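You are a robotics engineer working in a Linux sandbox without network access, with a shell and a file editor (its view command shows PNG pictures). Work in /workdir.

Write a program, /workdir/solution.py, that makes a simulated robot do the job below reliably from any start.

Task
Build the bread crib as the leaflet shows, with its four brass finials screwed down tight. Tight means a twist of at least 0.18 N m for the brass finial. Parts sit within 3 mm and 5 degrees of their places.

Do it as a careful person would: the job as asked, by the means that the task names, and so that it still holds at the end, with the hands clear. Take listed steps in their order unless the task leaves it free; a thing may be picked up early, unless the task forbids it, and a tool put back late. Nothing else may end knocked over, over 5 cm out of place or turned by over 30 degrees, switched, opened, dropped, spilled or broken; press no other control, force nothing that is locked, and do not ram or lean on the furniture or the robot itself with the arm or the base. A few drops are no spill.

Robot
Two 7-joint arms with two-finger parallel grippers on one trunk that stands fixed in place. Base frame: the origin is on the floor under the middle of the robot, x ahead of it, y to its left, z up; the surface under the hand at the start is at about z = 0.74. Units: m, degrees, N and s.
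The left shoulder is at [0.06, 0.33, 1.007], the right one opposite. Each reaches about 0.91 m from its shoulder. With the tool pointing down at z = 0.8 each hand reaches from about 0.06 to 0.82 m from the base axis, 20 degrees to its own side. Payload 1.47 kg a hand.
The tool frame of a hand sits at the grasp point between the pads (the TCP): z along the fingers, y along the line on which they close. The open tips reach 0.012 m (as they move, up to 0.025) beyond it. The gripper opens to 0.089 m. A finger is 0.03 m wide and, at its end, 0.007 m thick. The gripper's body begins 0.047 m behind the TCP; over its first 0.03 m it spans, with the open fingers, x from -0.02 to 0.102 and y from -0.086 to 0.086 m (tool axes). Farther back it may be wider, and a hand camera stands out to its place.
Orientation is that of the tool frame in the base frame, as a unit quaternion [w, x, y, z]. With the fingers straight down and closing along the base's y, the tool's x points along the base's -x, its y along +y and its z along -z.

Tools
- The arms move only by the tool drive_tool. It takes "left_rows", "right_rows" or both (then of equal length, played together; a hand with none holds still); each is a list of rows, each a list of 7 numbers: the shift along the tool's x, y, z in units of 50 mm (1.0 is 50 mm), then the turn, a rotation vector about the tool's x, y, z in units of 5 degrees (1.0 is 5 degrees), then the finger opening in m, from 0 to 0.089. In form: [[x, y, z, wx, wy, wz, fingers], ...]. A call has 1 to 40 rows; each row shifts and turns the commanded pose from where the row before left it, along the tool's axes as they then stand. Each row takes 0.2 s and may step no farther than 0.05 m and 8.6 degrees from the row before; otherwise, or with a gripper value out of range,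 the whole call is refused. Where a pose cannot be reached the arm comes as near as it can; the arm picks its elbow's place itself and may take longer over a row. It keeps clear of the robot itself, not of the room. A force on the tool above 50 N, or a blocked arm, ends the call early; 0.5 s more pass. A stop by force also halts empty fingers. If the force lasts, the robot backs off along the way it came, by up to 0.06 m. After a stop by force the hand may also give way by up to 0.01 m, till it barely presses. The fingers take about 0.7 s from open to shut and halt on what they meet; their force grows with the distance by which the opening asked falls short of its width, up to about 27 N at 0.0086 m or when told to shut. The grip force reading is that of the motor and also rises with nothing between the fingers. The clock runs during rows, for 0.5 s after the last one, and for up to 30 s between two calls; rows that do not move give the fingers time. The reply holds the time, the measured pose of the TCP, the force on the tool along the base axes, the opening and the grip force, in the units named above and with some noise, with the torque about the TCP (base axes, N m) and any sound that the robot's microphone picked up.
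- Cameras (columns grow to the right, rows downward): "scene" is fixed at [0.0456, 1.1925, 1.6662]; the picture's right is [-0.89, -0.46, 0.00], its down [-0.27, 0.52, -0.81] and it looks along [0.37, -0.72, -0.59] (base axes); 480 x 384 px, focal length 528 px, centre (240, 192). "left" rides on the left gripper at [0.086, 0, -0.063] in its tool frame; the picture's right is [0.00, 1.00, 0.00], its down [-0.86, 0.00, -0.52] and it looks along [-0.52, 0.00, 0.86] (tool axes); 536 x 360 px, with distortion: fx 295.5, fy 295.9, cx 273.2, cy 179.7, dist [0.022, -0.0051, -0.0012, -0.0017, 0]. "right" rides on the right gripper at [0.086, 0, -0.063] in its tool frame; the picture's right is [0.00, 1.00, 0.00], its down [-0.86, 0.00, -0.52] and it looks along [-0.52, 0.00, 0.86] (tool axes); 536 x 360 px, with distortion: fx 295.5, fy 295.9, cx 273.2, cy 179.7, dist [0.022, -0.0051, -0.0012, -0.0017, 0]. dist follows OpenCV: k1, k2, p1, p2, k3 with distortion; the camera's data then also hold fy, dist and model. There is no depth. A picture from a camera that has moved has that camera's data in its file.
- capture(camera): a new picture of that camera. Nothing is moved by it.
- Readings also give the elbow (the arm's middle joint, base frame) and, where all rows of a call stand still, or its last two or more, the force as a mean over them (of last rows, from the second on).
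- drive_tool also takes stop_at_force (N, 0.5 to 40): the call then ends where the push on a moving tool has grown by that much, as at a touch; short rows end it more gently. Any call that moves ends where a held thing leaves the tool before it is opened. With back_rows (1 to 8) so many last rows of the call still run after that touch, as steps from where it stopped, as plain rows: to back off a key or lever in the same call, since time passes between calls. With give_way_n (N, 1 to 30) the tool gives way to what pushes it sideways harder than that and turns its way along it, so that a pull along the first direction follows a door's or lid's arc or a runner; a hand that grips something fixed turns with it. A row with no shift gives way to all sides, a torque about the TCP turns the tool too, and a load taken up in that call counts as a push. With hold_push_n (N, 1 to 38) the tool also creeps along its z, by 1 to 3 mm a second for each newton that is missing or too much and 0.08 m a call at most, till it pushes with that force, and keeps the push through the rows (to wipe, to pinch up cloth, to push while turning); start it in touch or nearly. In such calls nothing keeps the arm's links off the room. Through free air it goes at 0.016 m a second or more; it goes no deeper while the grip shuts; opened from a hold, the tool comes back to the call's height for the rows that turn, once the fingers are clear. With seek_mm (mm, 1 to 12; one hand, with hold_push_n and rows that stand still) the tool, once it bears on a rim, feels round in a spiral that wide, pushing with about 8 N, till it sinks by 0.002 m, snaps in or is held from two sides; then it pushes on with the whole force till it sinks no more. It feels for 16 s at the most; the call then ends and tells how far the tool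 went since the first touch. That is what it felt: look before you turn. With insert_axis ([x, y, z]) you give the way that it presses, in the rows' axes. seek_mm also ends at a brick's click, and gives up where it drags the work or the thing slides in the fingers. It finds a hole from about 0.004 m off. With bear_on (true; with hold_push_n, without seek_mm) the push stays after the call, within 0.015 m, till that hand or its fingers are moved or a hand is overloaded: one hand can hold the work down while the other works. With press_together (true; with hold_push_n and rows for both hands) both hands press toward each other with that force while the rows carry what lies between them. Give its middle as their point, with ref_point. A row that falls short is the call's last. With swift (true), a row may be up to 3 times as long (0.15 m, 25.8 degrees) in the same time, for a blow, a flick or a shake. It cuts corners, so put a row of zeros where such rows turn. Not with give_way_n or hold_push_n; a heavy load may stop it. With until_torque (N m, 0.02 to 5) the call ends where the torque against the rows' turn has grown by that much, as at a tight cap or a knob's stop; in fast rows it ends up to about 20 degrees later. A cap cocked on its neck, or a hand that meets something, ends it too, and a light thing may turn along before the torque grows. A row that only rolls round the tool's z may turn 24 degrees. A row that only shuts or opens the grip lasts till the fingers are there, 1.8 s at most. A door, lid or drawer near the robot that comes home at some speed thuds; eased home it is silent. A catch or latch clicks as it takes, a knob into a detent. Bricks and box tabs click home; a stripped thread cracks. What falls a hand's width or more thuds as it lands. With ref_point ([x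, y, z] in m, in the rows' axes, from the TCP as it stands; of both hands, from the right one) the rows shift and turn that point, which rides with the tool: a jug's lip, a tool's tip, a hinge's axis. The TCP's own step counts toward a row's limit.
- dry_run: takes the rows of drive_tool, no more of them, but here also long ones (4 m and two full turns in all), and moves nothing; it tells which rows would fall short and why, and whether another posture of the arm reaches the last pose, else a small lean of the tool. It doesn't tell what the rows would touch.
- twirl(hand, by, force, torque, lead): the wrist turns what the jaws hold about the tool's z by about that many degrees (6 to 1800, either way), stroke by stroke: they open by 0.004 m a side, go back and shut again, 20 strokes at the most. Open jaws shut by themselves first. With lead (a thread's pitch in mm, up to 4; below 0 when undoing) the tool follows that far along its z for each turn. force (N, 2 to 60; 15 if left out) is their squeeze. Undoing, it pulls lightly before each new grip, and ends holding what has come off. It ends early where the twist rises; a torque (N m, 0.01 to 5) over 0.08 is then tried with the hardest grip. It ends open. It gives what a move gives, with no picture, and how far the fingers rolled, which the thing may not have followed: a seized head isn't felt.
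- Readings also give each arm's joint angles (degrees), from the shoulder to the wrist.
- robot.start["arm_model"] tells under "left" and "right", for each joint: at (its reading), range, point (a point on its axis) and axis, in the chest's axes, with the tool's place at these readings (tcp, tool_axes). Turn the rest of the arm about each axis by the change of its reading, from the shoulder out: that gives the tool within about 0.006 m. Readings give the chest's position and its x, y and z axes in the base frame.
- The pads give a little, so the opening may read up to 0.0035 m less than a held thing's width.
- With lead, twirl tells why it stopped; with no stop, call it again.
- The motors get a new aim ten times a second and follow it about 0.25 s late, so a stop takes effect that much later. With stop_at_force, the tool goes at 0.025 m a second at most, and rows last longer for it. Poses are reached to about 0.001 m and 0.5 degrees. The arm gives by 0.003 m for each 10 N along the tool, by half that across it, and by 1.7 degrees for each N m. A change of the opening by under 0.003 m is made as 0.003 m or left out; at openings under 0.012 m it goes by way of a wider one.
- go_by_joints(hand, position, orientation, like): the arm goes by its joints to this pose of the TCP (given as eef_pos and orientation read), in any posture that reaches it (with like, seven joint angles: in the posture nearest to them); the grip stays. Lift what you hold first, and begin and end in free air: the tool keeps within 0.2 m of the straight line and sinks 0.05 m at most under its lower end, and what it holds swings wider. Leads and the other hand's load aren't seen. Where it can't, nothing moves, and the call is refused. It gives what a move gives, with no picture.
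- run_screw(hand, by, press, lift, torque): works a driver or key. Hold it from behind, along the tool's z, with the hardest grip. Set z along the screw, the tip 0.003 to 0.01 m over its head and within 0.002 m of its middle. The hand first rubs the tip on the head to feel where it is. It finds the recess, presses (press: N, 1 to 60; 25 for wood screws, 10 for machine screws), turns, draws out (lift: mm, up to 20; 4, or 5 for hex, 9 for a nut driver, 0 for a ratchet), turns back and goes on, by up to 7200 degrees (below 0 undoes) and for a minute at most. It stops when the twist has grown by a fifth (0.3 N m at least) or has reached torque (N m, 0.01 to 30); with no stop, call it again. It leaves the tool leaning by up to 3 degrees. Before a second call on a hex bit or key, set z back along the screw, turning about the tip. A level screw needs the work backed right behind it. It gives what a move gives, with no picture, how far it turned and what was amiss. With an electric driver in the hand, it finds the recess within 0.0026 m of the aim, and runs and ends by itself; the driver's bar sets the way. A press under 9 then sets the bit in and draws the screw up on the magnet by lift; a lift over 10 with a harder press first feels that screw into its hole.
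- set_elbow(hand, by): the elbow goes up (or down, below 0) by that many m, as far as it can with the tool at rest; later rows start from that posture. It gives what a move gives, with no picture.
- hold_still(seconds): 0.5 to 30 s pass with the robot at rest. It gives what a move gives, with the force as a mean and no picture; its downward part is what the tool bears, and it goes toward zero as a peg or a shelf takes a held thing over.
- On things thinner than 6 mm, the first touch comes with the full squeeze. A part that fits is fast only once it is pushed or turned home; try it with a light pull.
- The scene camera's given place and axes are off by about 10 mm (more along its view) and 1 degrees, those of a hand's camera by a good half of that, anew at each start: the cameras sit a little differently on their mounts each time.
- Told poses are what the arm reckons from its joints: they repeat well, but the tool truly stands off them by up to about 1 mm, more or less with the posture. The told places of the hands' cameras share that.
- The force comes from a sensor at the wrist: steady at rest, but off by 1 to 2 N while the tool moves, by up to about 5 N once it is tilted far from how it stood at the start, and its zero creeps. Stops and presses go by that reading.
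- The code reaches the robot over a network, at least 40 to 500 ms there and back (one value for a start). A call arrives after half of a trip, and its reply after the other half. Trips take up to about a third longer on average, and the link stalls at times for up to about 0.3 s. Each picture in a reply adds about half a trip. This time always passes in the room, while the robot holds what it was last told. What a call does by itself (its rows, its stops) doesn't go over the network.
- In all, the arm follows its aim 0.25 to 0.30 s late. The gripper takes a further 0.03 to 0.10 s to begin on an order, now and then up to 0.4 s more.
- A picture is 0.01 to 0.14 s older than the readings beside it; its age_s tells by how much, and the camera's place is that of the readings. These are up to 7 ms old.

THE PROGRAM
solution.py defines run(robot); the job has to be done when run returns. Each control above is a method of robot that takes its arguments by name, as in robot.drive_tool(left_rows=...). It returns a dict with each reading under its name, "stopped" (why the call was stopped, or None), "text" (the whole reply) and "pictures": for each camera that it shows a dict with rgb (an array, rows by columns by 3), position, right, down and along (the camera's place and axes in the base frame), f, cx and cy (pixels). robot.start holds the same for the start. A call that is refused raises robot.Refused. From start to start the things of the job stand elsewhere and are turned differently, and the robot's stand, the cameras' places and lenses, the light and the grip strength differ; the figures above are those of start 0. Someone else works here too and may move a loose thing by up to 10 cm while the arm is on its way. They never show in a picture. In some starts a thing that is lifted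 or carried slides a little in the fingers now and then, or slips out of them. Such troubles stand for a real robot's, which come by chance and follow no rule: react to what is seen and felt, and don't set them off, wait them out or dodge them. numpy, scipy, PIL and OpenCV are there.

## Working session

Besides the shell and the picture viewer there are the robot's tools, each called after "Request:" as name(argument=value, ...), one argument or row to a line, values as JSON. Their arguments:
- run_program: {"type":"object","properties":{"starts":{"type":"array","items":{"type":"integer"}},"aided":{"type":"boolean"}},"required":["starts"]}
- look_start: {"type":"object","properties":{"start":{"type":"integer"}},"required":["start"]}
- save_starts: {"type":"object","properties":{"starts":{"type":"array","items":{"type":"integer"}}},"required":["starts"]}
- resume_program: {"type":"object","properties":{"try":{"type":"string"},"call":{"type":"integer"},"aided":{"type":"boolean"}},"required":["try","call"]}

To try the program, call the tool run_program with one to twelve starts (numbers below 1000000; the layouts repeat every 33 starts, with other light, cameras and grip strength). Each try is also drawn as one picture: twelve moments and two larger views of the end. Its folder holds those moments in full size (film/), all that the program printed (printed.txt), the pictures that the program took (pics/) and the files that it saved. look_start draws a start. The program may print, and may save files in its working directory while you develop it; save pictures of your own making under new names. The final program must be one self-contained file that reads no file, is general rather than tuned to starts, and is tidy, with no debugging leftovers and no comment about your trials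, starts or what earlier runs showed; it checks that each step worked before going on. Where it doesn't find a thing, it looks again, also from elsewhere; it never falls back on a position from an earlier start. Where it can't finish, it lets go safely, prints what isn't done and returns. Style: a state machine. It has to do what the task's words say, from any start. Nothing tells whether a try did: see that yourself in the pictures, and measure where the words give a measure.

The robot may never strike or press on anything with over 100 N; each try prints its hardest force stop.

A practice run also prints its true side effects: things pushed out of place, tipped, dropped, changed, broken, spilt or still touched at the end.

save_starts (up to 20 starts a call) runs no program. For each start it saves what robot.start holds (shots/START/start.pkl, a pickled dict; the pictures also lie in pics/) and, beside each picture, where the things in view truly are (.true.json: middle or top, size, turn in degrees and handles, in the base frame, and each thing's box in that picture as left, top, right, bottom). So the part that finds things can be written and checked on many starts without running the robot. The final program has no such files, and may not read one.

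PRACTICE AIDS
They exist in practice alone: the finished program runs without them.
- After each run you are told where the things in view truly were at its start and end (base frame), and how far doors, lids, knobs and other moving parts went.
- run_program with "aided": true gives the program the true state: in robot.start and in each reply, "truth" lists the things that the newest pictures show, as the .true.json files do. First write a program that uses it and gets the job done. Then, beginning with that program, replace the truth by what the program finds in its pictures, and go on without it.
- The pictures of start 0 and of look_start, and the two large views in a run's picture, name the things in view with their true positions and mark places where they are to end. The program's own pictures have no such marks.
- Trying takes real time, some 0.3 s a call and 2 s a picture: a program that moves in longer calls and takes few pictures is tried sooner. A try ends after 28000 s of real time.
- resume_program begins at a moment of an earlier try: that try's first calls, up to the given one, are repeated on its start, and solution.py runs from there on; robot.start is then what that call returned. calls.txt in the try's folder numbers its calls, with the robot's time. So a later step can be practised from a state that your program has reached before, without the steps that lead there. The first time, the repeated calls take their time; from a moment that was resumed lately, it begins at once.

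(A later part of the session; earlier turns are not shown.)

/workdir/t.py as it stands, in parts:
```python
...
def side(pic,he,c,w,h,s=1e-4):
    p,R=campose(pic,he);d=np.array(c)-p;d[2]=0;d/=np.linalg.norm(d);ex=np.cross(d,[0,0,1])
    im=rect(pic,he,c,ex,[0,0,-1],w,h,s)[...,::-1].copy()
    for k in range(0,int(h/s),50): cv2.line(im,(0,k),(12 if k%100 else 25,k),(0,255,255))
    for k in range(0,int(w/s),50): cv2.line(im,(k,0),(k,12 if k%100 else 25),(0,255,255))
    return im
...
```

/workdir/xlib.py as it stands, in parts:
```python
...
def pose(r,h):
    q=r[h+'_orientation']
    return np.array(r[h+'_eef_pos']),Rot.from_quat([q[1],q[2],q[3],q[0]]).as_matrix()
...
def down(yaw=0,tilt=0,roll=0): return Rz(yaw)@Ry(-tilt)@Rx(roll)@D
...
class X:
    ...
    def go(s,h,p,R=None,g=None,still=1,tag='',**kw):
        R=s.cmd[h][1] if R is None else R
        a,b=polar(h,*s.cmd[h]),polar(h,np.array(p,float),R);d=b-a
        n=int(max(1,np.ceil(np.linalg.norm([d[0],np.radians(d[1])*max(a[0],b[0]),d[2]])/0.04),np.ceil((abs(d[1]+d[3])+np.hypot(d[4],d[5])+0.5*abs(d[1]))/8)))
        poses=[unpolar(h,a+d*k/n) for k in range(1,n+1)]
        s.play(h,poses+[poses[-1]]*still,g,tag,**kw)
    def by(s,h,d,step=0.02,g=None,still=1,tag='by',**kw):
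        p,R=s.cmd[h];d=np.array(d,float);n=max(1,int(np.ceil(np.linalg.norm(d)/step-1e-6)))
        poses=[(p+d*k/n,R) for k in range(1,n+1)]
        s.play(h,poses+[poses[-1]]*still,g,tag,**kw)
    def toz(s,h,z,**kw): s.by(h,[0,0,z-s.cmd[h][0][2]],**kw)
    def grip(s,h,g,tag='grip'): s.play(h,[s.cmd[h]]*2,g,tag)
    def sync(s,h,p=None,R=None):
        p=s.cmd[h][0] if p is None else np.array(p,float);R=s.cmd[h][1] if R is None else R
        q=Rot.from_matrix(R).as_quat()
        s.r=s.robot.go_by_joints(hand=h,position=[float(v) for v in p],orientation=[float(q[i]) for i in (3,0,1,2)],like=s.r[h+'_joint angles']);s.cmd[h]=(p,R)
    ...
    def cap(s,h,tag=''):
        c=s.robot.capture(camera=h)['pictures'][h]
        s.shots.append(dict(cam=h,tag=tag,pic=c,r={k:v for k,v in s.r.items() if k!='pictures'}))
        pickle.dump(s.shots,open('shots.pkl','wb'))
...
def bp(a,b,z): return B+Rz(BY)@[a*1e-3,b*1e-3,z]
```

```bash
cd /workdir && cat > e.py <<'E'
def run(robot):
    x=X(robot);h='right'
    def fin(s,r,tw):
        x.go(h,[*s,1.0],down(-90),g=0.045,tag='');x.toz(h,0.82,tag='');x.sync(h);x.toz(h,0.7705,tag='');x.grip(h,0,tag='');x.toz(h,1.0,tag='')
        p=bp(*r,1.0);az=np.degrees(np.arctan2(p[1]+0.33,p[0]-0.06))
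        x.go(h,p,down(az+180+tw),tag='');x.toz(h,0.92,tag='');x.sync(h);x.cap(h,'over')
        x.by(h,[0,0,-0.025],step=0.001,stop_at_force=5)
    def rows(a,dz,g,step=24,still=0):
        n=max(1,int(np.ceil(abs(a)/step)))
        return [[0,0,dz/0.05/n,0,0,a/5/n,g] for k in range(n)]+[[0,0,0,0,0,0,g]]*still
    def rep(t):
        c=robot.capture(camera=h);tr=c['truth'];tr=tr['things'] if isinstance(tr,dict) else tr
        print(x.r['t'],x.r['right_eef_pos'],x.r['right_force'],x.r['right_torque'],x.r['right_joint angles'][6],x.r['right_grip_width'],round(time.time()-t),(x.r['stopped'] or '')[:60],[(k,x.r[k]) for k in x.r if not k.startswith(('left','right','chest','stopped','text','t','pictures'))],[(q['centre'][2],q['yaw']) for q in tr if 'finial' in q['name'] and q['centre'][2]>0.8])
    def do(R,**kw):
        t=time.time();x.r=robot.drive_tool(right_rows=R,**kw);rep(t)
    def back(a): do(rows(0,0,0.034)+rows(-a,0,0.034)+rows(0,a/360e3,0.034)+rows(0,0,0))
    fin((0.494,-0.088),(-104,-52),144)
    j0=x.r['right_joint angles'][6]
    for k in range(6):
        do(rows(288,0,0));back(288)
    for k in range(6):
        do(rows(288,0,0),until_torque=0.08)
        s=x.r['stopped'];back(x.r['right_joint angles'][6]-j0 if s else 288)
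        if s: break
    for k in range(4): do(rows(10,0,0,step=2,still=4))
    for tq in (0.12,0.16,0.2,0.24,0.3):
        do(rows(30,0,0,step=1.5),until_torque=tq);do(rows(0,0,0.034)+rows(0,0,0))
    t=time.time();x.r=robot.twirl(hand=h,by=120,force=60,torque=0.22);rep(t)
    t=time.time();x.r=robot.twirl(hand=h,by=120,force=60,torque=0.3);rep(t)
    x.cmd[h]=pose(x.r,h);x.grip(h,0.04);x.toz(h,1.0);x.cap(h,'end')
E
cat xlib.py e.py > solution.py
```

```text
(no output)
```

Request:
resume_program(
  try="runs/010_start0",
  call=326,
  aided=true,
)

```text
start 0: the program ran to its end; ended at 737 s after 78 calls; force stops 0; side effects: none; picture: runs/015_start0/film.png
truly, at the start (base frame, m): crib base middle [0.442, 0.164, 0.807], turned -179.0 degrees; ash spindle middle [0.564, 0.499, 0.804], turned -90.0 degrees; ash spindle middle [0.564, 0.453, 0.804], turned -90.0 degrees; ash spindle middle [0.564, 0.407, 0.804], turned -90.0 degrees; ash spindle middle [0.564, 0.361, 0.804], turned -90.0 degrees; ash spindle middle [0.616, 0.499, 0.804], turned -90.0 degrees; ash spindle middle [0.616, 0.453, 0.804], turned -90.0 degrees; ash spindle middle [0.616, 0.407, 0.804], turned -90.0 degrees; ash spindle middle [0.616, 0.361, 0.804], turned -90.0 degrees; turned post middle [0.587, -0.206, 0.782], turned -158.0 degrees; turned post middle [0.632, -0.002, 0.782], turned 61.0 degrees; turned post middle [0.549, -0.358, 0.782], turned -52.0 degrees; turned post middle [0.622, 0.143, 0.782], turned 107.0 degrees; long rail middle [0.753, 0.54, 0.748], turned 109.0 degrees; short rail middle [0.783, 0.153, 0.748], turned 86.0 degrees; long rail middle [0.709, 0.187, 0.748], turned -85.0 degrees
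truly, at the end (base frame, m): crib base middle [0.442, 0.164, 0.807], turned -180.0 degrees; ash spindle middle [0.494, 0.112, 0.804], turned -90.0 degrees; ash spindle middle [0.442, 0.112, 0.804], turned -90.0 degrees; ash spindle middle [0.39, 0.111, 0.804], turned -90.0 degrees; ash spindle middle [0.338, 0.163, 0.804], turned -90.0 degrees; ash spindle middle [0.493, 0.216, 0.804], turned -90.0 degrees; ash spindle middle [0.441, 0.216, 0.804], turned -90.0 degrees; ash spindle middle [0.389, 0.215, 0.804], turned -90.0 degrees; ash spindle middle [0.546, 0.164, 0.804], turned -90.0 degrees; turned post middle [0.338, 0.215, 0.806], turned -158.0 degrees; turned post middle [0.338, 0.111, 0.806], turned 59.0 degrees; turned post middle [0.545, 0.112, 0.806], turned -53.0 degrees; turned post middle [0.546, 0.216, 0.806], turned 107.0 degrees; long rail middle [0.442, 0.112, 0.856], turned -180.0 degrees; short rail middle [0.546, 0.164, 0.856], turned 90.0 degrees; long rail middle [0.442, 0.216, 0.856], turned 0.0 degrees
103, 0.8942] [-0.4, -2.2, -0.4] [0.0, 0.01, 0.02] -142.3 0.0257 8  [] [(0.879, 104.0)]
659.7 [0.3385, 0.1115, 0.8942] [0.9, 1.6, -0.1] [-0.02, 0.1, -0.09] 4.0 0.0257 13 stopped in row 8 (right hand): the torque grew by the amount [] [(0.878, -48.0)]
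663.4 [0.3378, 0.1107, 0.8938] [0.7, 0.3, -0.5] [0.0, 0.05, 0.01] -139.9 0.0257 8  [] [(0.878, -48.0)]
666.3 [0.3381, 0.1109, 0.8938] [0.0, 0.1, -0.2] [-0.04, 0.0, 0.15] -130.5 0.0257 12  [] [(0.878, -48.0)]
669.1 [0.3377, 0.1109, 0.8937] [-0.3, -0.1, 0.0] [0.01, -0.03, 0.09] -120.6 0.0257 12  [] [(0.878, -48.0)]
672.0 [0.338, 0.111, 0.8936] [0.6, 0.3, -0.1] [0.06, 0.05, 0.03] -110.6 0.0257 12  [] [(0.878, -48.0)]
674.9 [0.3376, 0.1112, 0.8936] [-2.9, -0.5, 1.0] [-0.01, 0.09, 0.14] -101.1 0.0257 12  [] [(0.878, -48.0)]
680.3 [0.338, 0.1111, 0.8935] [0.0, 0.1, -0.3] [0.04, 0.02, -0.05] -81.8 0.0257 24 stopped in row 14 (right hand): the torque grew by the amoun [] []
682.2 [0.338, 0.1111, 0.8934] [-0.3, -1.0, 0.9] [-0.1, 0.13, 0.06] -81.9 0.0257 8  [] []
683.6 [0.338, 0.1111, 0.8934] [-0.2, 0.1, -0.3] [0.03, 0.0, -0.06] -81.4 0.0257 7 stopped in row 3 (right hand): the torque grew by the amount [] []
685.5 [0.3379, 0.1112, 0.8935] [0.7, 1.0, -0.3] [-0.07, 0.12, 0.0] -81.5 0.0257 9  [] []
687.0 [0.3378, 0.1115, 0.8934] [0.2, 0.8, -0.5] [-0.03, 0.02, -0.07] -80.7 0.0257 7 stopped in row 3 (right hand): the torque grew by the amount [] []
688.8 [0.3377, 0.1115, 0.8934] [0.0, -0.2, 0.4] [-0.15, 0.14, 0.04] -80.8 0.0257 8  [] []
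695.1 [0.338, 0.1117, 0.8932] [-0.1, -0.1, -0.7] [0.04, -0.04, 0.13] -51.7 0.0257 26  [] [(0.878, -49.0)]
697.0 [0.338, 0.1117, 0.8932] [0.2, 0.4, -0.4] [0.03, -0.12, 0.03] -51.2 0.0257 8  [] [(0.878, -49.0)]
703.7 [0.3383, 0.1113, 0.893] [1.0, -2.0, 0.4] [0.0, 0.02, 0.08] -22.1 0.0257 28  [] [(0.878, -50.0)]
705.6 [0.338, 0.1115, 0.8931] [0.6, 1.4, -0.5] [0.0, -0.05, 0.01] -22.1 0.0257 8  [] [(0.878, -50.0)]
723.1 [0.3386, 0.1113, 0.8932] [0.2, 0.0, -0.3] [0.0, 0.05, 0.01] 8.1 0.0388 55 the twist at the wrist rose to the torque asked for [('fingers rolled', 47.0), ('strokes', 2)] [(0.878, -50.0)]
732.6 [0.3382, 0.1105, 0.8925] [-0.1, 0.0, -0.3] [0.01, -0.01, 0.01] 128.4 0.0388 32  [('fingers rolled', 120.0), ('strokes', 2)] [(0.878, -51.0)]
grip   r 734.1 [0.3383 0.1105 0.8926] e [0.1 0.  0.1] [ 0.  -0.2 -0. ] F [0.0, -0.2, -0.3] T [0.03, 0.02, 0.01] w 0.0388 0.0 
by     r 736.2 [0.3373 0.1105 1.0007] e [-0.9  0.   0.7] [ 0.  -0.2 -0. ] F [0.3, -0.1, -0.5] T [0.03, 0.06, 0.01] w 0.0388 0.1
```

```bash
cd /workdir; cut -c1-260 runs/015_start0/printed.txt | head -22
```

```text
by     r 599.1 [0.3396 0.1108 0.9004] e [0.2 0.  5.4] [ 0.1  0.1 -0.1] F [0.5, 0.4, -0.1] T [-0.06, 0.06, 0.01] w 0.0257 26.9 ["stopped in row 24 (right hand): the force on the tool changed by as much as was asked; the commanded pose now lies on the row's line
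602.3 [0.3391, 0.1109, 0.8995] [-2.5, -1.4, -2.8] [0.03, 0.0, 0.02] 138.5 0.0257 18  [] [(0.884, 34.0)]
607.0 [0.3394, 0.1105, 0.8995] [0.3, -0.6, -0.5] [-0.04, 0.05, 0.01] -142.8 0.0257 8  [] [(0.884, 34.0)]
610.5 [0.3388, 0.1109, 0.8986] [-1.4, -1.2, -0.6] [-0.01, 0.12, 0.02] 138.9 0.0257 16  [] [(0.883, 105.0)]
615.2 [0.3391, 0.1106, 0.8987] [0.7, -0.2, -0.2] [0.01, 0.06, 0.02] -142.7 0.0257 8  [] [(0.883, 105.0)]
618.7 [0.339, 0.111, 0.8978] [-2.1, -1.5, -0.5] [-0.02, 0.01, 0.02] 138.6 0.0257 15  [] [(0.882, 177.0)]
623.4 [0.3392, 0.1107, 0.8974] [0.4, 0.0, -0.8] [-0.03, 0.06, 0.04] -142.6 0.0257 6  [] [(0.882, 176.0)]
627.0 [0.3388, 0.1107, 0.8966] [-2.8, -1.5, -0.4] [-0.02, 0.0, 0.02] 138.9 0.0257 13  [] [(0.881, -112.0)]
631.8 [0.3391, 0.1104, 0.897] [-1.0, -1.0, 0.9] [-0.02, 0.0, 0.01] -142.3 0.0257 7  [] [(0.881, -112.0)]
635.5 [0.3388, 0.1107, 0.8962] [-2.8, -1.2, -0.2] [-0.01, 0.01, 0.02] 138.9 0.0257 15  [] [(0.88, -40.0)]
640.2 [0.339, 0.1107, 0.8962] [0.8, -0.8, -0.1] [-0.03, 0.08, 0.02] -142.6 0.0257 8  [] [(0.88, -40.0)]
643.7 [0.3389, 0.1109, 0.8956] [-2.7, 0.1, -0.4] [0.05, 0.01, 0.02] 138.5 0.0257 16  [] [(0.88, 32.0)]
648.4 [0.3394, 0.1109, 0.8957] [0.7, -0.7, 0.0] [-0.03, 0.05, 0.02] -142.7 0.0257 8  [] [(0.88, 31.0)]
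652.4 [0.3389, 0.1108, 0.8947] [-1.7, 1.3, 0.1] [-0.04, -0.05, 0.03] 138.4 0.0257 18  [] [(0.879, 104.0)]
657.1 [0.3395, 0.1103, 0.8942] [-0.4, -2.2, -0.4] [0.0, 0.01, 0.02] -142.3 0.0257 8  [] [(0.879, 104.0)]
659.7 [0.3385, 0.1115, 0.8942] [0.9, 1.6, -0.1] [-0.02, 0.1, -0.09] 4.0 0.0257 13 stopped in row 8 (right hand): the torque grew by the amount [] [(0.878, -48.0)]
663.4 [0.3378, 0.1107, 0.8938] [0.7, 0.3, -0.5] [0.0, 0.05, 0.01] -139.9 0.0257 8  [] [(0.878, -48.0)]
666.3 [0.3381, 0.1109, 0.8938] [0.0, 0.1, -0.2] [-0.04, 0.0, 0.15] -130.5 0.0257 12  [] [(0.878, -48.0)]
669.1 [0.3377, 0.1109, 0.8937] [-0.3, -0.1, 0.0] [0.01, -0.03, 0.09] -120.6 0.0257 12  [] [(0.878, -48.0)]
672.0 [0.338, 0.111, 0.8936] [0.6, 0.3, -0.1] [0.06, 0.05, 0.03] -110.6 0.0257 12  [] [(0.878, -48.0)]
674.9 [0.3376, 0.1112, 0.8936] [-2.9, -0.5, 1.0] [-0.01, 0.09, 0.14] -101.1 0.0257 12  [] [(0.878, -48.0)]
680.3 [0.338, 0.1111, 0.8935] [0.0, 0.1, -0.3] [0.04, 0.02, -0.05] -81.8 0.0257 24 stopped in row 14 (right hand): the torque grew by the amoun [] []
```

```bash
cd /workdir && cat > e.py <<'E'
def run(robot):
    x=X(robot);h='right'
    def fin(s,r,tw):
        x.go(h,[*s,1.0],down(-90),g=0.045,tag='');x.toz(h,0.82,tag='');x.sync(h);x.toz(h,0.769,tag='');x.grip(h,0,tag='');x.toz(h,1.0,tag='')
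        p=bp(*r,1.0);az=np.degrees(np.arctan2(p[1]+0.33,p[0]-0.06))
        x.go(h,p,down(az+180+tw),tag='');x.toz(h,0.92,tag='');x.sync(h);x.cap(h,'over')
        x.by(h,[0,0,-0.025],step=0.001,stop_at_force=5)
    def rows(a,dz,g,step=24,still=0):
        n=max(1,int(np.ceil(abs(a)/step)))
        return [[0,0,dz/0.05/n,0,0,a/5/n,g] for k in range(n)]+[[0,0,0,0,0,0,g]]*still
    F=[0,0]
    def rep(t):
        c=robot.capture(camera=h);tr=c['truth'];tr=tr['things'] if isinstance(tr,dict) else tr
        f=[(q['centre'][2],q['yaw']) for q in tr if 'finial' in q['name'] and q['centre'][2]>0.8]
        if f: F[:]=f[0]
        print(x.r['t'],x.r['right_eef_pos'][2],x.r['right_force'],x.r['right_torque'][2],x.r['right_joint angles'][6],x.r['right_grip_width'],round(time.time()-t),(x.r['stopped'] or '')[:60],[(k,x.r[k]) for k in x.r if not k.startswith(('left','right','chest','stopped','text','t','pictures'))],f,[q['yaw'] for q in tr if 'base' in q['name'] or 'post' in q['name']])
    def do(R,**kw):
        t=time.time();x.r=robot.drive_tool(right_rows=R,**kw);rep(t)
    def back(a,dz=None): do(rows(0,0,0.034)+rows(-a,0,0.034)+rows(0,a/360e3 if dz is None else dz,0.034)+rows(0,0,0))
    fin((0.494,-0.088),(-104,-52),156)
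    j0=x.r['right_joint angles'][6]
    for k in range(9):
        do(rows(288,0,0));back(288)
        if F[0]<=0.8795: break
    a=(F[1]-(-48+50))%360
    if a>288: do(rows(288,0,0));back(288);a-=288
    do(rows(a,0,0));back(a)
    for k in range(16): do(rows(4,0,0,step=2,still=1))
    print('fast');back(64,0);do(rows(48,0,0));back(48,0);do(rows(72,0,0,step=6));back(72,0)
    print('undo');do(rows(0,0,0.034)+rows(70,0,0.034)+rows(0,0,0))
    for k in range(8): do(rows(-3,0,0,step=1.5,still=1))
    do(rows(-36,0,0,step=6))
    print('twirl')
    t=time.time();x.r=robot.twirl(hand=h,by=120,force=60,torque=0.2);rep(t)
    x.cmd[h]=pose(x.r,h);x.grip(h,0.04);x.toz(h,1.0);x.cap(h,'end')
E
cat xlib.py e.py > solution.py
```

```text
(no output)
```

Request:
resume_program(
  try="runs/010_start0",
  call=326,
  aided=true,
)

```text
start 0: the program ran to its end; ended at 742 s after 110 calls; force stops 0; side effects: none; picture: runs/016_start0/film.png
truly, at the start (base frame, m): crib base middle [0.442, 0.164, 0.807], turned -179.0 degrees; ash spindle middle [0.564, 0.499, 0.804], turned -90.0 degrees; ash spindle middle [0.564, 0.453, 0.804], turned -90.0 degrees; ash spindle middle [0.564, 0.407, 0.804], turned -90.0 degrees; ash spindle middle [0.564, 0.361, 0.804], turned -90.0 degrees; ash spindle middle [0.616, 0.499, 0.804], turned -90.0 degrees; ash spindle middle [0.616, 0.453, 0.804], turned -90.0 degrees; ash spindle middle [0.616, 0.407, 0.804], turned -90.0 degrees; ash spindle middle [0.616, 0.361, 0.804], turned -90.0 degrees; turned post middle [0.587, -0.206, 0.782], turned -158.0 degrees; turned post middle [0.632, -0.002, 0.782], turned 61.0 degrees; turned post middle [0.549, -0.358, 0.782], turned -52.0 degrees; turned post middle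 [0.622, 0.143, 0.782], turned 107.0 degrees; long rail middle [0.753, 0.54, 0.748], turned 109.0 degrees; short rail middle [0.783, 0.153, 0.748], turned 86.0 degrees; long rail middle [0.709, 0.187, 0.748], turned -85.0 degrees
truly, at the end (base frame, m): crib base middle [0.441, 0.164, 0.807], turned -180.0 degrees; ash spindle middle [0.442, 0.112, 0.804], turned -90.0 degrees; ash spindle middle [0.39, 0.111, 0.804], turned -90.0 degrees; ash spindle middle [0.338, 0.163, 0.804], turned -90.0 degrees; ash spindle middle [0.493, 0.216, 0.804], turned -90.0 degrees; ash spindle middle [0.441, 0.216, 0.804], turned -90.0 degrees; ash spindle middle [0.389, 0.215, 0.804], turned -90.0 degrees; ash spindle middle [0.546, 0.165, 0.804], turned -90.0 degrees; turned post middle [0.337, 0.215, 0.806], turned -158.0 degrees; turned post middle [0.338, 0.111, 0.806], turned 60.0 degrees; turned post middle [0.545, 0.216, 0.806], turned 107.0 degrees; long rail middle [0.442, 0.112, 0.856], turned -180.0 degrees; short rail middle [0.546, 0.165, 0.856], turned 91.0 degrees; long rail middle [0.442, 0.216, 0.856], turned 0.0 degrees; short rail middle [0.338, 0.163, 0.856], turned 91.0 degrees; brass finial middle [0.451, -0.015, 0.754], turned -169.0 degrees
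 107.0]
682.4 0.8932 [0.4, -2.2, -0.2] 0.05 -106.2 0.0257 8  [] [(0.878, -30.0)] [-179.0, -158.0, 60.0, 107.0]
684.0 0.8932 [-0.9, -2.4, 0.3] 0.13 -102.6 0.0257 9  [] [(0.878, -30.0)] [-179.0, -158.0, 60.0, 107.0]
685.7 0.8932 [-0.9, -2.7, 0.8] 0.21 -98.6 0.0257 9  [] [(0.878, -31.0)] [-179.0, -158.0, 60.0, 107.0]
687.3 0.8931 [-0.3, -2.5, -0.3] 0.19 -94.5 0.0257 9  [] [(0.878, -31.0)] [-179.0, -158.0, 60.0, 107.0]
689.0 0.8931 [-2.0, -2.8, 0.1] 0.16 -90.9 0.0257 8  [] [(0.878, -31.0)] [-179.0, -158.0, 60.0, -53.0, 107.0]
fast
692.3 0.8931 [-0.1, 0.5, -0.3] 0.09 -152.5 0.0257 10  [] [] [-179.0, -158.0, 60.0, -53.0, 107.0]
693.8 0.8925 [-0.5, -2.6, 0.4] 0.15 -105.8 0.0257 8  [] [(0.878, -34.0)] [-179.0, -158.0, 60.0, 107.0]
696.7 0.893 [-0.3, 0.4, 0.4] 0.03 -152.9 0.0257 9  [] [] [-179.0, -158.0, 60.0, -53.0, 107.0]
700.1 0.8925 [-1.1, -1.8, -0.6] 0.05 -82.3 0.0257 17  [] [] [-180.0, -158.0, 60.0, -53.0, 107.0]
703.1 0.8929 [-0.7, 0.9, -0.4] 0.0 -153.0 0.0257 9  [] [] [-179.0, -158.0, 60.0, -53.0, 107.0]
undo
706.0 0.8933 [-1.0, -2.2, 0.3] -0.02 -84.2 0.0257 9  [] [] [-179.0, -158.0, 60.0, -53.0, 107.0]
707.6 0.8932 [-2.2, -1.9, 0.3] -0.14 -86.6 0.0257 8  [] [] [-179.0, -158.0, 60.0, -53.0, 107.0]
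709.3 0.8932 [-2.5, -4.0, 1.0] -0.1 -90.1 0.0257 8  [] [(0.878, -34.0)] [-179.0, -158.0, 60.0, -53.0, 107.0]
711.0 0.8931 [-2.1, -3.8, 0.2] -0.07 -92.9 0.0257 8  [] [(0.878, -34.0)] [-179.0, -158.0, 60.0, -53.0, 107.0]
712.6 0.893 [-2.6, -2.9, 0.9] -0.09 -95.5 0.0257 8  [] [(0.878, -34.0)] [-179.0, -158.0, 60.0, 107.0]
714.3 0.8929 [-2.4, -3.0, 0.5] -0.12 -98.8 0.0257 8  [] [(0.878, -33.0)] [-179.0, -158.0, 60.0, 107.0]
716.0 0.8929 [-2.6, -2.3, 0.1] -0.17 -101.4 0.0257 8  [] [(0.878, -33.0)] [-179.0, -158.0, 60.0, 107.0]
717.6 0.8928 [-3.0, -4.3, 1.0] -0.14 -104.5 0.0257 8  [] [(0.878, -33.0)] [-179.0, -158.0, 60.0, 107.0]
719.3 0.8928 [-1.1, -2.7, -0.3] -0.14 -107.3 0.0257 7  [] [(0.878, -33.0)] [-179.0, -158.0, 60.0, 107.0]
721.6 0.8927 [0.0, -0.4, 0.0] -0.03 -142.1 0.0257 10  [] [(0.878, -12.0)] [-179.0, -158.0, 60.0, -53.0, 107.0]
twirl
737.5 0.8925 [0.1, 0.0, -0.5] 0.0 -96.3 0.0388 54 the twist at the wrist rose to the torque asked for [('fingers rolled', 31.0), ('strokes', 2)] [(0.878, -32.0)] [-180.0, -158.0, 60.0, 107.0]
grip   r 738.9 [0.3392 0.1104 0.8925] e [0. 0. 0.] [0. 0. 0.] F [0.0, 0.0, -0.4] T [0.0, 0.01, 0.01] w 0.0388 0.1 
by     r 741.1 [0.3389 0.1106 1.0003] e [-0.3  0.2  0.3] [0. 0. 0.] F [0.1, -0.3, -0.5] T [0.05, 0.02, 0.01] w 0.0388 0.0
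```

```bash
cd /workdir; cut -c1-200 runs/016_start0/printed.txt | sed -n 12,36p
```

```text
643.6 0.8939 [-2.1, 0.7, -0.3] 0.01 127.6 0.0257 16  [] [(0.88, 44.0)] [-179.0, -158.0, 60.0, 107.0]
648.4 0.8935 [0.8, -0.4, -0.6] -0.01 -153.5 0.0257 8  [] [] [-179.0, -158.0, 60.0, -53.0, 107.0]
651.9 0.8931 [-2.0, 1.4, -0.4] 0.01 127.2 0.0257 18  [] [(0.879, 116.0)] [-179.0, -157.0, 60.0, 107.0]
656.6 0.893 [0.4, -1.0, 0.1] 0.0 -152.9 0.0257 8  [] [] [-179.0, -157.0, 60.0, -53.0, 107.0]
658.7 0.8928 [-2.1, -3.3, 0.8] 0.05 -41.8 0.0257 12  [] [(0.878, 2.0)] [-180.0, -158.0, 60.0, 107.0]
662.5 0.8936 [-0.4, 0.4, -0.1] 0.04 -152.8 0.0257 9  [] [] [-179.0, -158.0, 60.0, -53.0, 107.0]
664.2 0.8936 [-0.4, -0.7, 2.3] 0.03 -148.9 0.0257 7  [] [] [-179.0, -158.0, 60.0, -53.0, 107.0]
665.9 0.8935 [-0.1, -0.4, 2.3] 0.06 -145.0 0.0257 7  [] [] [-179.0, -158.0, 60.0, -53.0, 107.0]
667.5 0.8935 [-0.6, -0.4, 2.1] 0.06 -141.1 0.0257 7  [] [(0.878, -10.0)] [-179.0, -158.0, 60.0, -53.0, 107.0]
669.2 0.8935 [-0.4, -0.7, 2.7] 0.07 -137.0 0.0257 7  [] [(0.878, -14.0)] [-179.0, -158.0, 60.0, 107.0]
670.8 0.8935 [0.3, 0.2, 0.1] 0.06 -133.3 0.0257 8  [] [(0.878, -18.0)] [-179.0, -158.0, 60.0, 107.0]
672.5 0.8935 [0.1, 0.1, -0.4] 0.08 -129.3 0.0257 8  [] [(0.878, -22.0)] [-179.0, -158.0, 60.0, 107.0]
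674.1 0.8935 [0.2, -0.1, -0.3] 0.14 -125.4 0.0257 9  [] [(0.878, -25.0)] [-179.0, -158.0, 60.0, 107.0]
675.8 0.8933 [0.2, -0.3, -0.2] 0.2 -121.4 0.0257 10  [] [(0.878, -28.0)] [-179.0, -158.0, 60.0, 107.0]
677.4 0.8933 [1.0, -1.9, -0.5] 0.16 -118.1 0.0257 9  [] [(0.878, -30.0)] [-179.0, -158.0, 60.0, 107.0]
679.1 0.8933 [0.1, 0.0, -0.2] 0.18 -114.3 0.0257 9  [] [(0.878, -30.0)] [-179.0, -158.0, 60.0, 107.0]
680.7 0.8932 [0.4, -0.1, -0.7] 0.17 -110.5 0.0257 8  [] [(0.878, -30.0)] [-179.0, -158.0, 60.0, 107.0]
682.4 0.8932 [0.4, -2.2, -0.2] 0.05 -106.2 0.0257 8  [] [(0.878, -30.0)] [-179.0, -158.0, 60.0, 107.0]
684.0 0.8932 [-0.9, -2.4, 0.3] 0.13 -102.6 0.0257 9  [] [(0.878, -30.0)] [-179.0, -158.0, 60.0, 107.0]
685.7 0.8932 [-0.9, -2.7, 0.8] 0.21 -98.6 0.0257 9  [] [(0.878, -31.0)] [-179.0, -158.0, 60.0, 107.0]
687.3 0.8931 [-0.3, -2.5, -0.3] 0.19 -94.5 0.0257 9  [] [(0.878, -31.0)] [-179.0, -158.0, 60.0, 107.0]
689.0 0.8931 [-2.0, -2.8, 0.1] 0.16 -90.9 0.0257 8  [] [(0.878, -31.0)] [-179.0, -158.0, 60.0, -53.0, 107.0]
fast
692.3 0.8931 [-0.1, 0.5, -0.3] 0.09 -152.5 0.0257 10  [] [] [-179.0, -158.0, 60.0, -53.0, 107.0]
693.8 0.8925 [-0.5, -2.6, 0.4] 0.15 -105.8 0.0257 8  [] [(0.878, -34.0)] [-179.0, -158.0, 60.0, 107.0]
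```

```bash
cd /workdir && df -h . | tail -1; ls runs/016_start0/pics | head -5; cat runs/016_start0/pics/$(ls runs/016_start0/pics | grep json | head -1); echo; python3 - <<'E'
import json,glob,pickle
for i in range(33):
    seen={}
    for c in ['scene','left','right']:
        for t in json.load(open(f'shots/{i}/pics/000_{c}.true.json'))['things']:
            if t['name'] in('leaflet','brass finial'): seen[(t['name'],tuple(t['centre']))]=t
    print(i,[(t['name'][:4],t['centre'],t['size'] if t['name']=='leaflet' else '',t['yaw']) for t in seen.values()])
S=pickle.load(open('runs/016_start0/shots.pkl','rb'));print({k:v for k,v in S[0]['pic'].items() if k!='rgb'})
E
```

```text
/dev/vda        252G  1.7G   80G   3% /
377_scene.json
377_scene.png
387_right.json
387_right.png
391_right.json
{"position": [0.0456, 1.1925, 1.6662], "right": [-0.8893, -0.4573, 0.0], "down": [-0.2677, 0.5207, -0.8107], "along": [0.3707, -0.7209, -0.5855], "f": 527.5, "cx": 240.0, "cy": 192.0, "age_s": 0.109}
0 []
1 []
2 []
3 []
4 []
5 []
6 []
7 []
8 []
9 []
10 []
11 []
12 []
13 []
14 []
15 []
16 []
17 []
18 []
19 []
20 []
21 []
22 []
23 []
24 []
25 []
26 []
27 []
28 []
29 []
30 []
31 []
32 []
{'position': array([0.2679, 0.0627, 0.9828]), 'right': array([-0.5563,  0.831 , -0.0033]), 'down': array([0.7091, 0.4768, 0.5195]), 'along': array([ 0.4334,  0.2865, -0.8544]), 'f': 295.5, 'cx': 273.2, 'cy': 179.7, 'fy': 295.9, 'dist': array([ 0.022 , -0.0051, -0.0012, -0.0017,  0.    ]), 'model': 'radial', 'age_s': 0.106}
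```

```bash
mkdir -p /workdir/src && cd /workdir && cat > src/p1_geo.py <<'E'
"""Builds the bread crib: spindles, posts, long rails, short rails, finials.

Lengths are in metres and angles in degrees. A pose is a 4 x 4 matrix in the base frame.
"""
import itertools
from dataclasses import dataclass, field
from functools import cached_property

import cv2
import numpy as np
from scipy.spatial import ConvexHull
from scipy.spatial.transform import Rotation

TABLE_Z = 0.74
UP = np.array([0.0, 0.0, 1.0])


# ---------------------------------------------------------------- poses

def shift(x=0.0, y=0.0, z=0.0):
    pose = np.eye(4)
    pose[:3, 3] = x, y, z
    return pose


def turn(x=0.0, y=0.0, z=0.0):
    """The pose that turns by this rotation vector."""
    pose = np.eye(4)
    pose[:3, :3] = cv2.Rodrigues(np.radians([x, y, z]))[0]
    return pose


def invert(pose):
    inverse = np.eye(4)
    inverse[:3, :3] = pose[:3, :3].T
    inverse[:3, 3] = -pose[:3, 3] @ pose[:3, :3]
    return inverse


def apply(pose, points):
    return np.asarray(points) @ pose[:3, :3].T + pose[:3, 3]


def rotation_of(pose):
    return Rotation.from_matrix(pose[:3, :3]).as_rotvec(degrees=True)


def heading(vector):
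    return float(np.degrees(np.arctan2(vector[1], vector[0])))


def wrap(angle, period=360.0):
    return (angle + period / 2) % period - period / 2


def norm(vectors):
    return np.linalg.norm(vectors, axis=-1)


def lean_of(pose):
    """The angle between a part's own z and the vertical."""
    return float(np.degrees(np.arccos(np.clip(pose[2, 2], -1, 1))))


FINGERS_DOWN = turn(x=180)
E
cat > src/p2_arm.py <<'E'


# ---------------------------------------------------------------- arms

OPEN = 0.089
ROW_SHIFT, ROW_TURN = 0.05, 5.0
WRIST_BEHIND, WRIST_ASIDE, WRIST_RANGE = 0.247, 0.076, 0.642
MAX_TWIST = 152.0


class Arm:
    """One arm. It keeps track of the commanded pose, to which all rows refer."""

    def __init__(self, robot, side):
        self.robot, self.side, self.reply = robot, side, robot.start
        model = robot.start["arm_model"][side]
        self.shoulder = np.add(robot.start["chest position"], model["point"][0])
        self.outward = np.sign(self.shoulder[1])
        self.roll_sign = np.sign(model["axis"][6][2])
        self.aim = self.pose
        self.opening = OPEN
        self.camera_error = np.zeros(6)

    def reading(self, name):
        return self.reply[f"{self.side}_{name}"]

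    @property
    def pose(self):
        w, x, y, z = self.reading("orientation")
        pose = shift(*self.reading("eef_pos"))
        pose[:3, :3] = Rotation.from_quat([x, y, z, w]).as_matrix()
        return pose

    @property
    def width(self):
        return self.reading("grip_width")

    def polar(self, pose):
        """Radius, azimuth, height, twist and lean (sideways, outward) of a tool pose, seen from the shoulder."""
        offset = pose[:3, 3] - self.shoulder
        azimuth = heading(offset)
        local = turn(z=-azimuth) @ pose
        along = local[:3, 2]
        tilt = np.degrees(np.arctan2(norm(along[:2]), -along[2]))
        outward, sideways = tilt * along[:2] / max(norm(along[:2]), 1e-9)
        twist = heading((turn(-sideways, outward) @ local)[:3, 0])
        return np.array([norm(offset[:2]), azimuth, pose[2, 3], twist, sideways, outward])

    def at(self, radius, azimuth, height, twist=0.0, sideways=0.0, outward=0.0):
        """The tool pose with these polar coordinates. With no twist the camera is on the far side."""
        return (shift(*self.shoulder[:2], height) @ turn(z=azimuth) @ shift(radius)
                @ turn(sideways, -outward) @ turn(z=twist) @ FINGERS_DOWN)

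    def slack(self, pose):
        """How much farther the arm could stretch at this pose."""
        offset = pose[:3, 3] - WRIST_BEHIND * pose[:3, 2] - self.shoulder
        along = offset @ pose[:3, 2]
        return WRIST_RANGE - np.hypot(along, norm(offset - along * pose[:3, 2]) - WRIST_ASIDE)

    def reaches(self, pose):
        if self.slack(pose) < 0:
            return False
        radius, _, _, twist = self.polar(pose)[:4]
        return radius > 0.25 and abs(twist) < MAX_TWIST

    def drawn_in(self, polar):
        """The pose of these polar coordinates, brought as far toward the shoulder as the reach demands."""
        polar = np.array(polar)
        while (slack := self.slack(self.at(*polar))) < -1e-4 and polar[0] > 0.3:
            polar[0] += slack
        return self.at(*polar)

    def drive(self, poses, **options):
        """Plays one row a pose. Returns why it was stopped, or None."""
        for first in range(0, len(poses), 40):
            rows = []
            for pose in poses[first:first + 40]:
                step = invert(self.aim) @ pose
                rows.append([*map(float, step[:3, 3] / ROW_SHIFT), *map(float, rotation_of(step) / ROW_TURN),
                             float(self.opening)])
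                self.aim = pose
            self.reply = self.robot.drive_tool(**{f"{self.side}_rows": rows}, **options)
            if self.reply["stopped"]:
                self.aim = self.pose
                return self.reply["stopped"]
        return None

    def swing(self, *targets):
        """Goes through the targets in free air, on arcs about the shoulder, and comes to rest."""
        here = self.polar(self.aim)
        here[3] += 360 * round((self.roll_sign * self.reading("joint angles")[6] - here[3]) / 360)
        poses = []
        for target in targets:
            change = self.polar(target) - here
            way = norm([change[0], np.radians(change[1]) * (here[0] + max(change[0], 0)), change[2]])
            angle = abs(change[1] + change[3]) + norm(change[4:]) + 0.3 * abs(change[1])
            count = int(np.ceil(max(way / 0.035, angle / 7.5, 1e-3)))
            poses += [self.drawn_in(here + change * (k + 1) / count) for k in range(count)]
            here = here + change
        stopped = self.drive(poses + 2 * poses[-1:])
        if not stopped:
            self.correct_aim()
        return stopped

    def correct_aim(self):
        """At rest in free air the tool stands at the commanded pose, which keeps the reckoning from drifting."""
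        error = invert(self.aim) @ self.pose
        share = 1.0 if norm(error[:3, 3]) > 0.0015 or norm(rotation_of(error)) > 0.8 else 0.25
        self.aim = self.aim @ shift(*share * error[:3, 3]) @ turn(*share * rotation_of(error))

    def slide(self, way, step=0.02, force=None):
        """Moves straight by a vector; with a force, only till a touch. Returns why it was stopped, or None."""
        start, way = self.aim, np.asarray(way, float)
        count = int(np.ceil(max(norm(way) / step, 1e-3)))
        poses = [shift(*way * (k + 1) / count) @ start for k in range(count)]
        stopped = self.drive(poses + poses[-1:], **({"stop_at_force": force} if force else {}))
        if stopped and "row's line" in stopped:
            self.aim = shift(*way * ((self.pose - start)[:3, 3] @ way) / (way @ way)) @ start
        return stopped

    def set_fingers(self, opening):
        self.opening = opening
        self.drive([self.aim])

    def look(self):
        return View(self, self.robot.capture(camera=self.side)["pictures"][self.side])
E
cat > src/dev.py <<'E'


# ---- development only: records every call
import pickle as _pickle, time as _time
np.set_printoptions(precision=4, suppress=True, linewidth=200)
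def _pack(r):
    r = dict(r)
    if r.get("pictures"):
        r["pictures"] = {k: {**p, "rgb": cv2.imencode(".png", p["rgb"])[1]} for k, p in r["pictures"].items()}
    return r
class _Recorder:
    def __init__(self, robot):
        self.robot, self.start, self.Refused, self.n = robot, robot.start, robot.Refused, 0
        self.file = open("record.pkl", "wb"); self.put("start", {}, robot.start)
    def put(self, name, args, reply):
        _pickle.dump((name, args, _pack(reply)), self.file); self.file.flush()
    def __getattr__(self, name):
        def call(**args):
            self.n += 1
            try: reply = getattr(self.robot, name)(**args)
            except self.Refused as e:
                self.put(name, args, {"refused": str(e)}); raise
            self.put(name, args, reply); return reply
        return call
_run = run
def run(robot):
    t = _time.time(); _run(_Recorder(robot)); print("real", round(_time.time() - t), "cpu", round(_time.process_time()))
E
cat > e.py <<'E'

class View:
    def __init__(s,arm,pic): pass
def run(robot):
    arms=[Arm(robot,s) for s in ('left','right')]
    tr=robot.start['truth'];tr=tr['things'] if isinstance(tr,dict) else tr
    b=np.array([t for t in tr if t['name']=='crib base'][0]['centre'])
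    def park(a): a.swing(a.at(0.36,50*a.outward,1.08))
    for a in arms:
        a.slide([0,0,max(0.001,1.08-a.aim[2,3])]);park(a)
    for a in arms:
        for r,az,z in [(0.5,25,1.12),(0.72,22,1.08),(0.74,-3,1.08),(0.74,-28,1.08),(0.52,-35,1.12),(0.5,-5,1.12)]:
            s=a.swing(a.at(r,az*a.outward,z,outward=31));a.look()
            if s: print(s)
        r,az=a.polar(shift(*b))[:2]
        for tw,out in [(0,35),(70,12),(140,0),(-70,12),(-140,0)]:
            T=a.at(r,az,0.98,tw,0,out)
            cam=T@shift(0.086,0,-0.063);d=T[:3,:3]@[-0.40,0,0.916]
            hit=cam[:3,3]+d*(0.79-cam[2,3])/d[2]
            T=shift(*(b-hit)[:2],0)@T
            s=a.swing(a.drawn_in(a.polar(T)));a.look()
            print(a.side,tw,(a.pose-a.aim)[:3,3]*1000,a.reading('joint angles'),s)
        park(a)
E
cat src/p1_geo.py src/p2_arm.py e.py src/dev.py > solution.py
```

```text
(no output)
```

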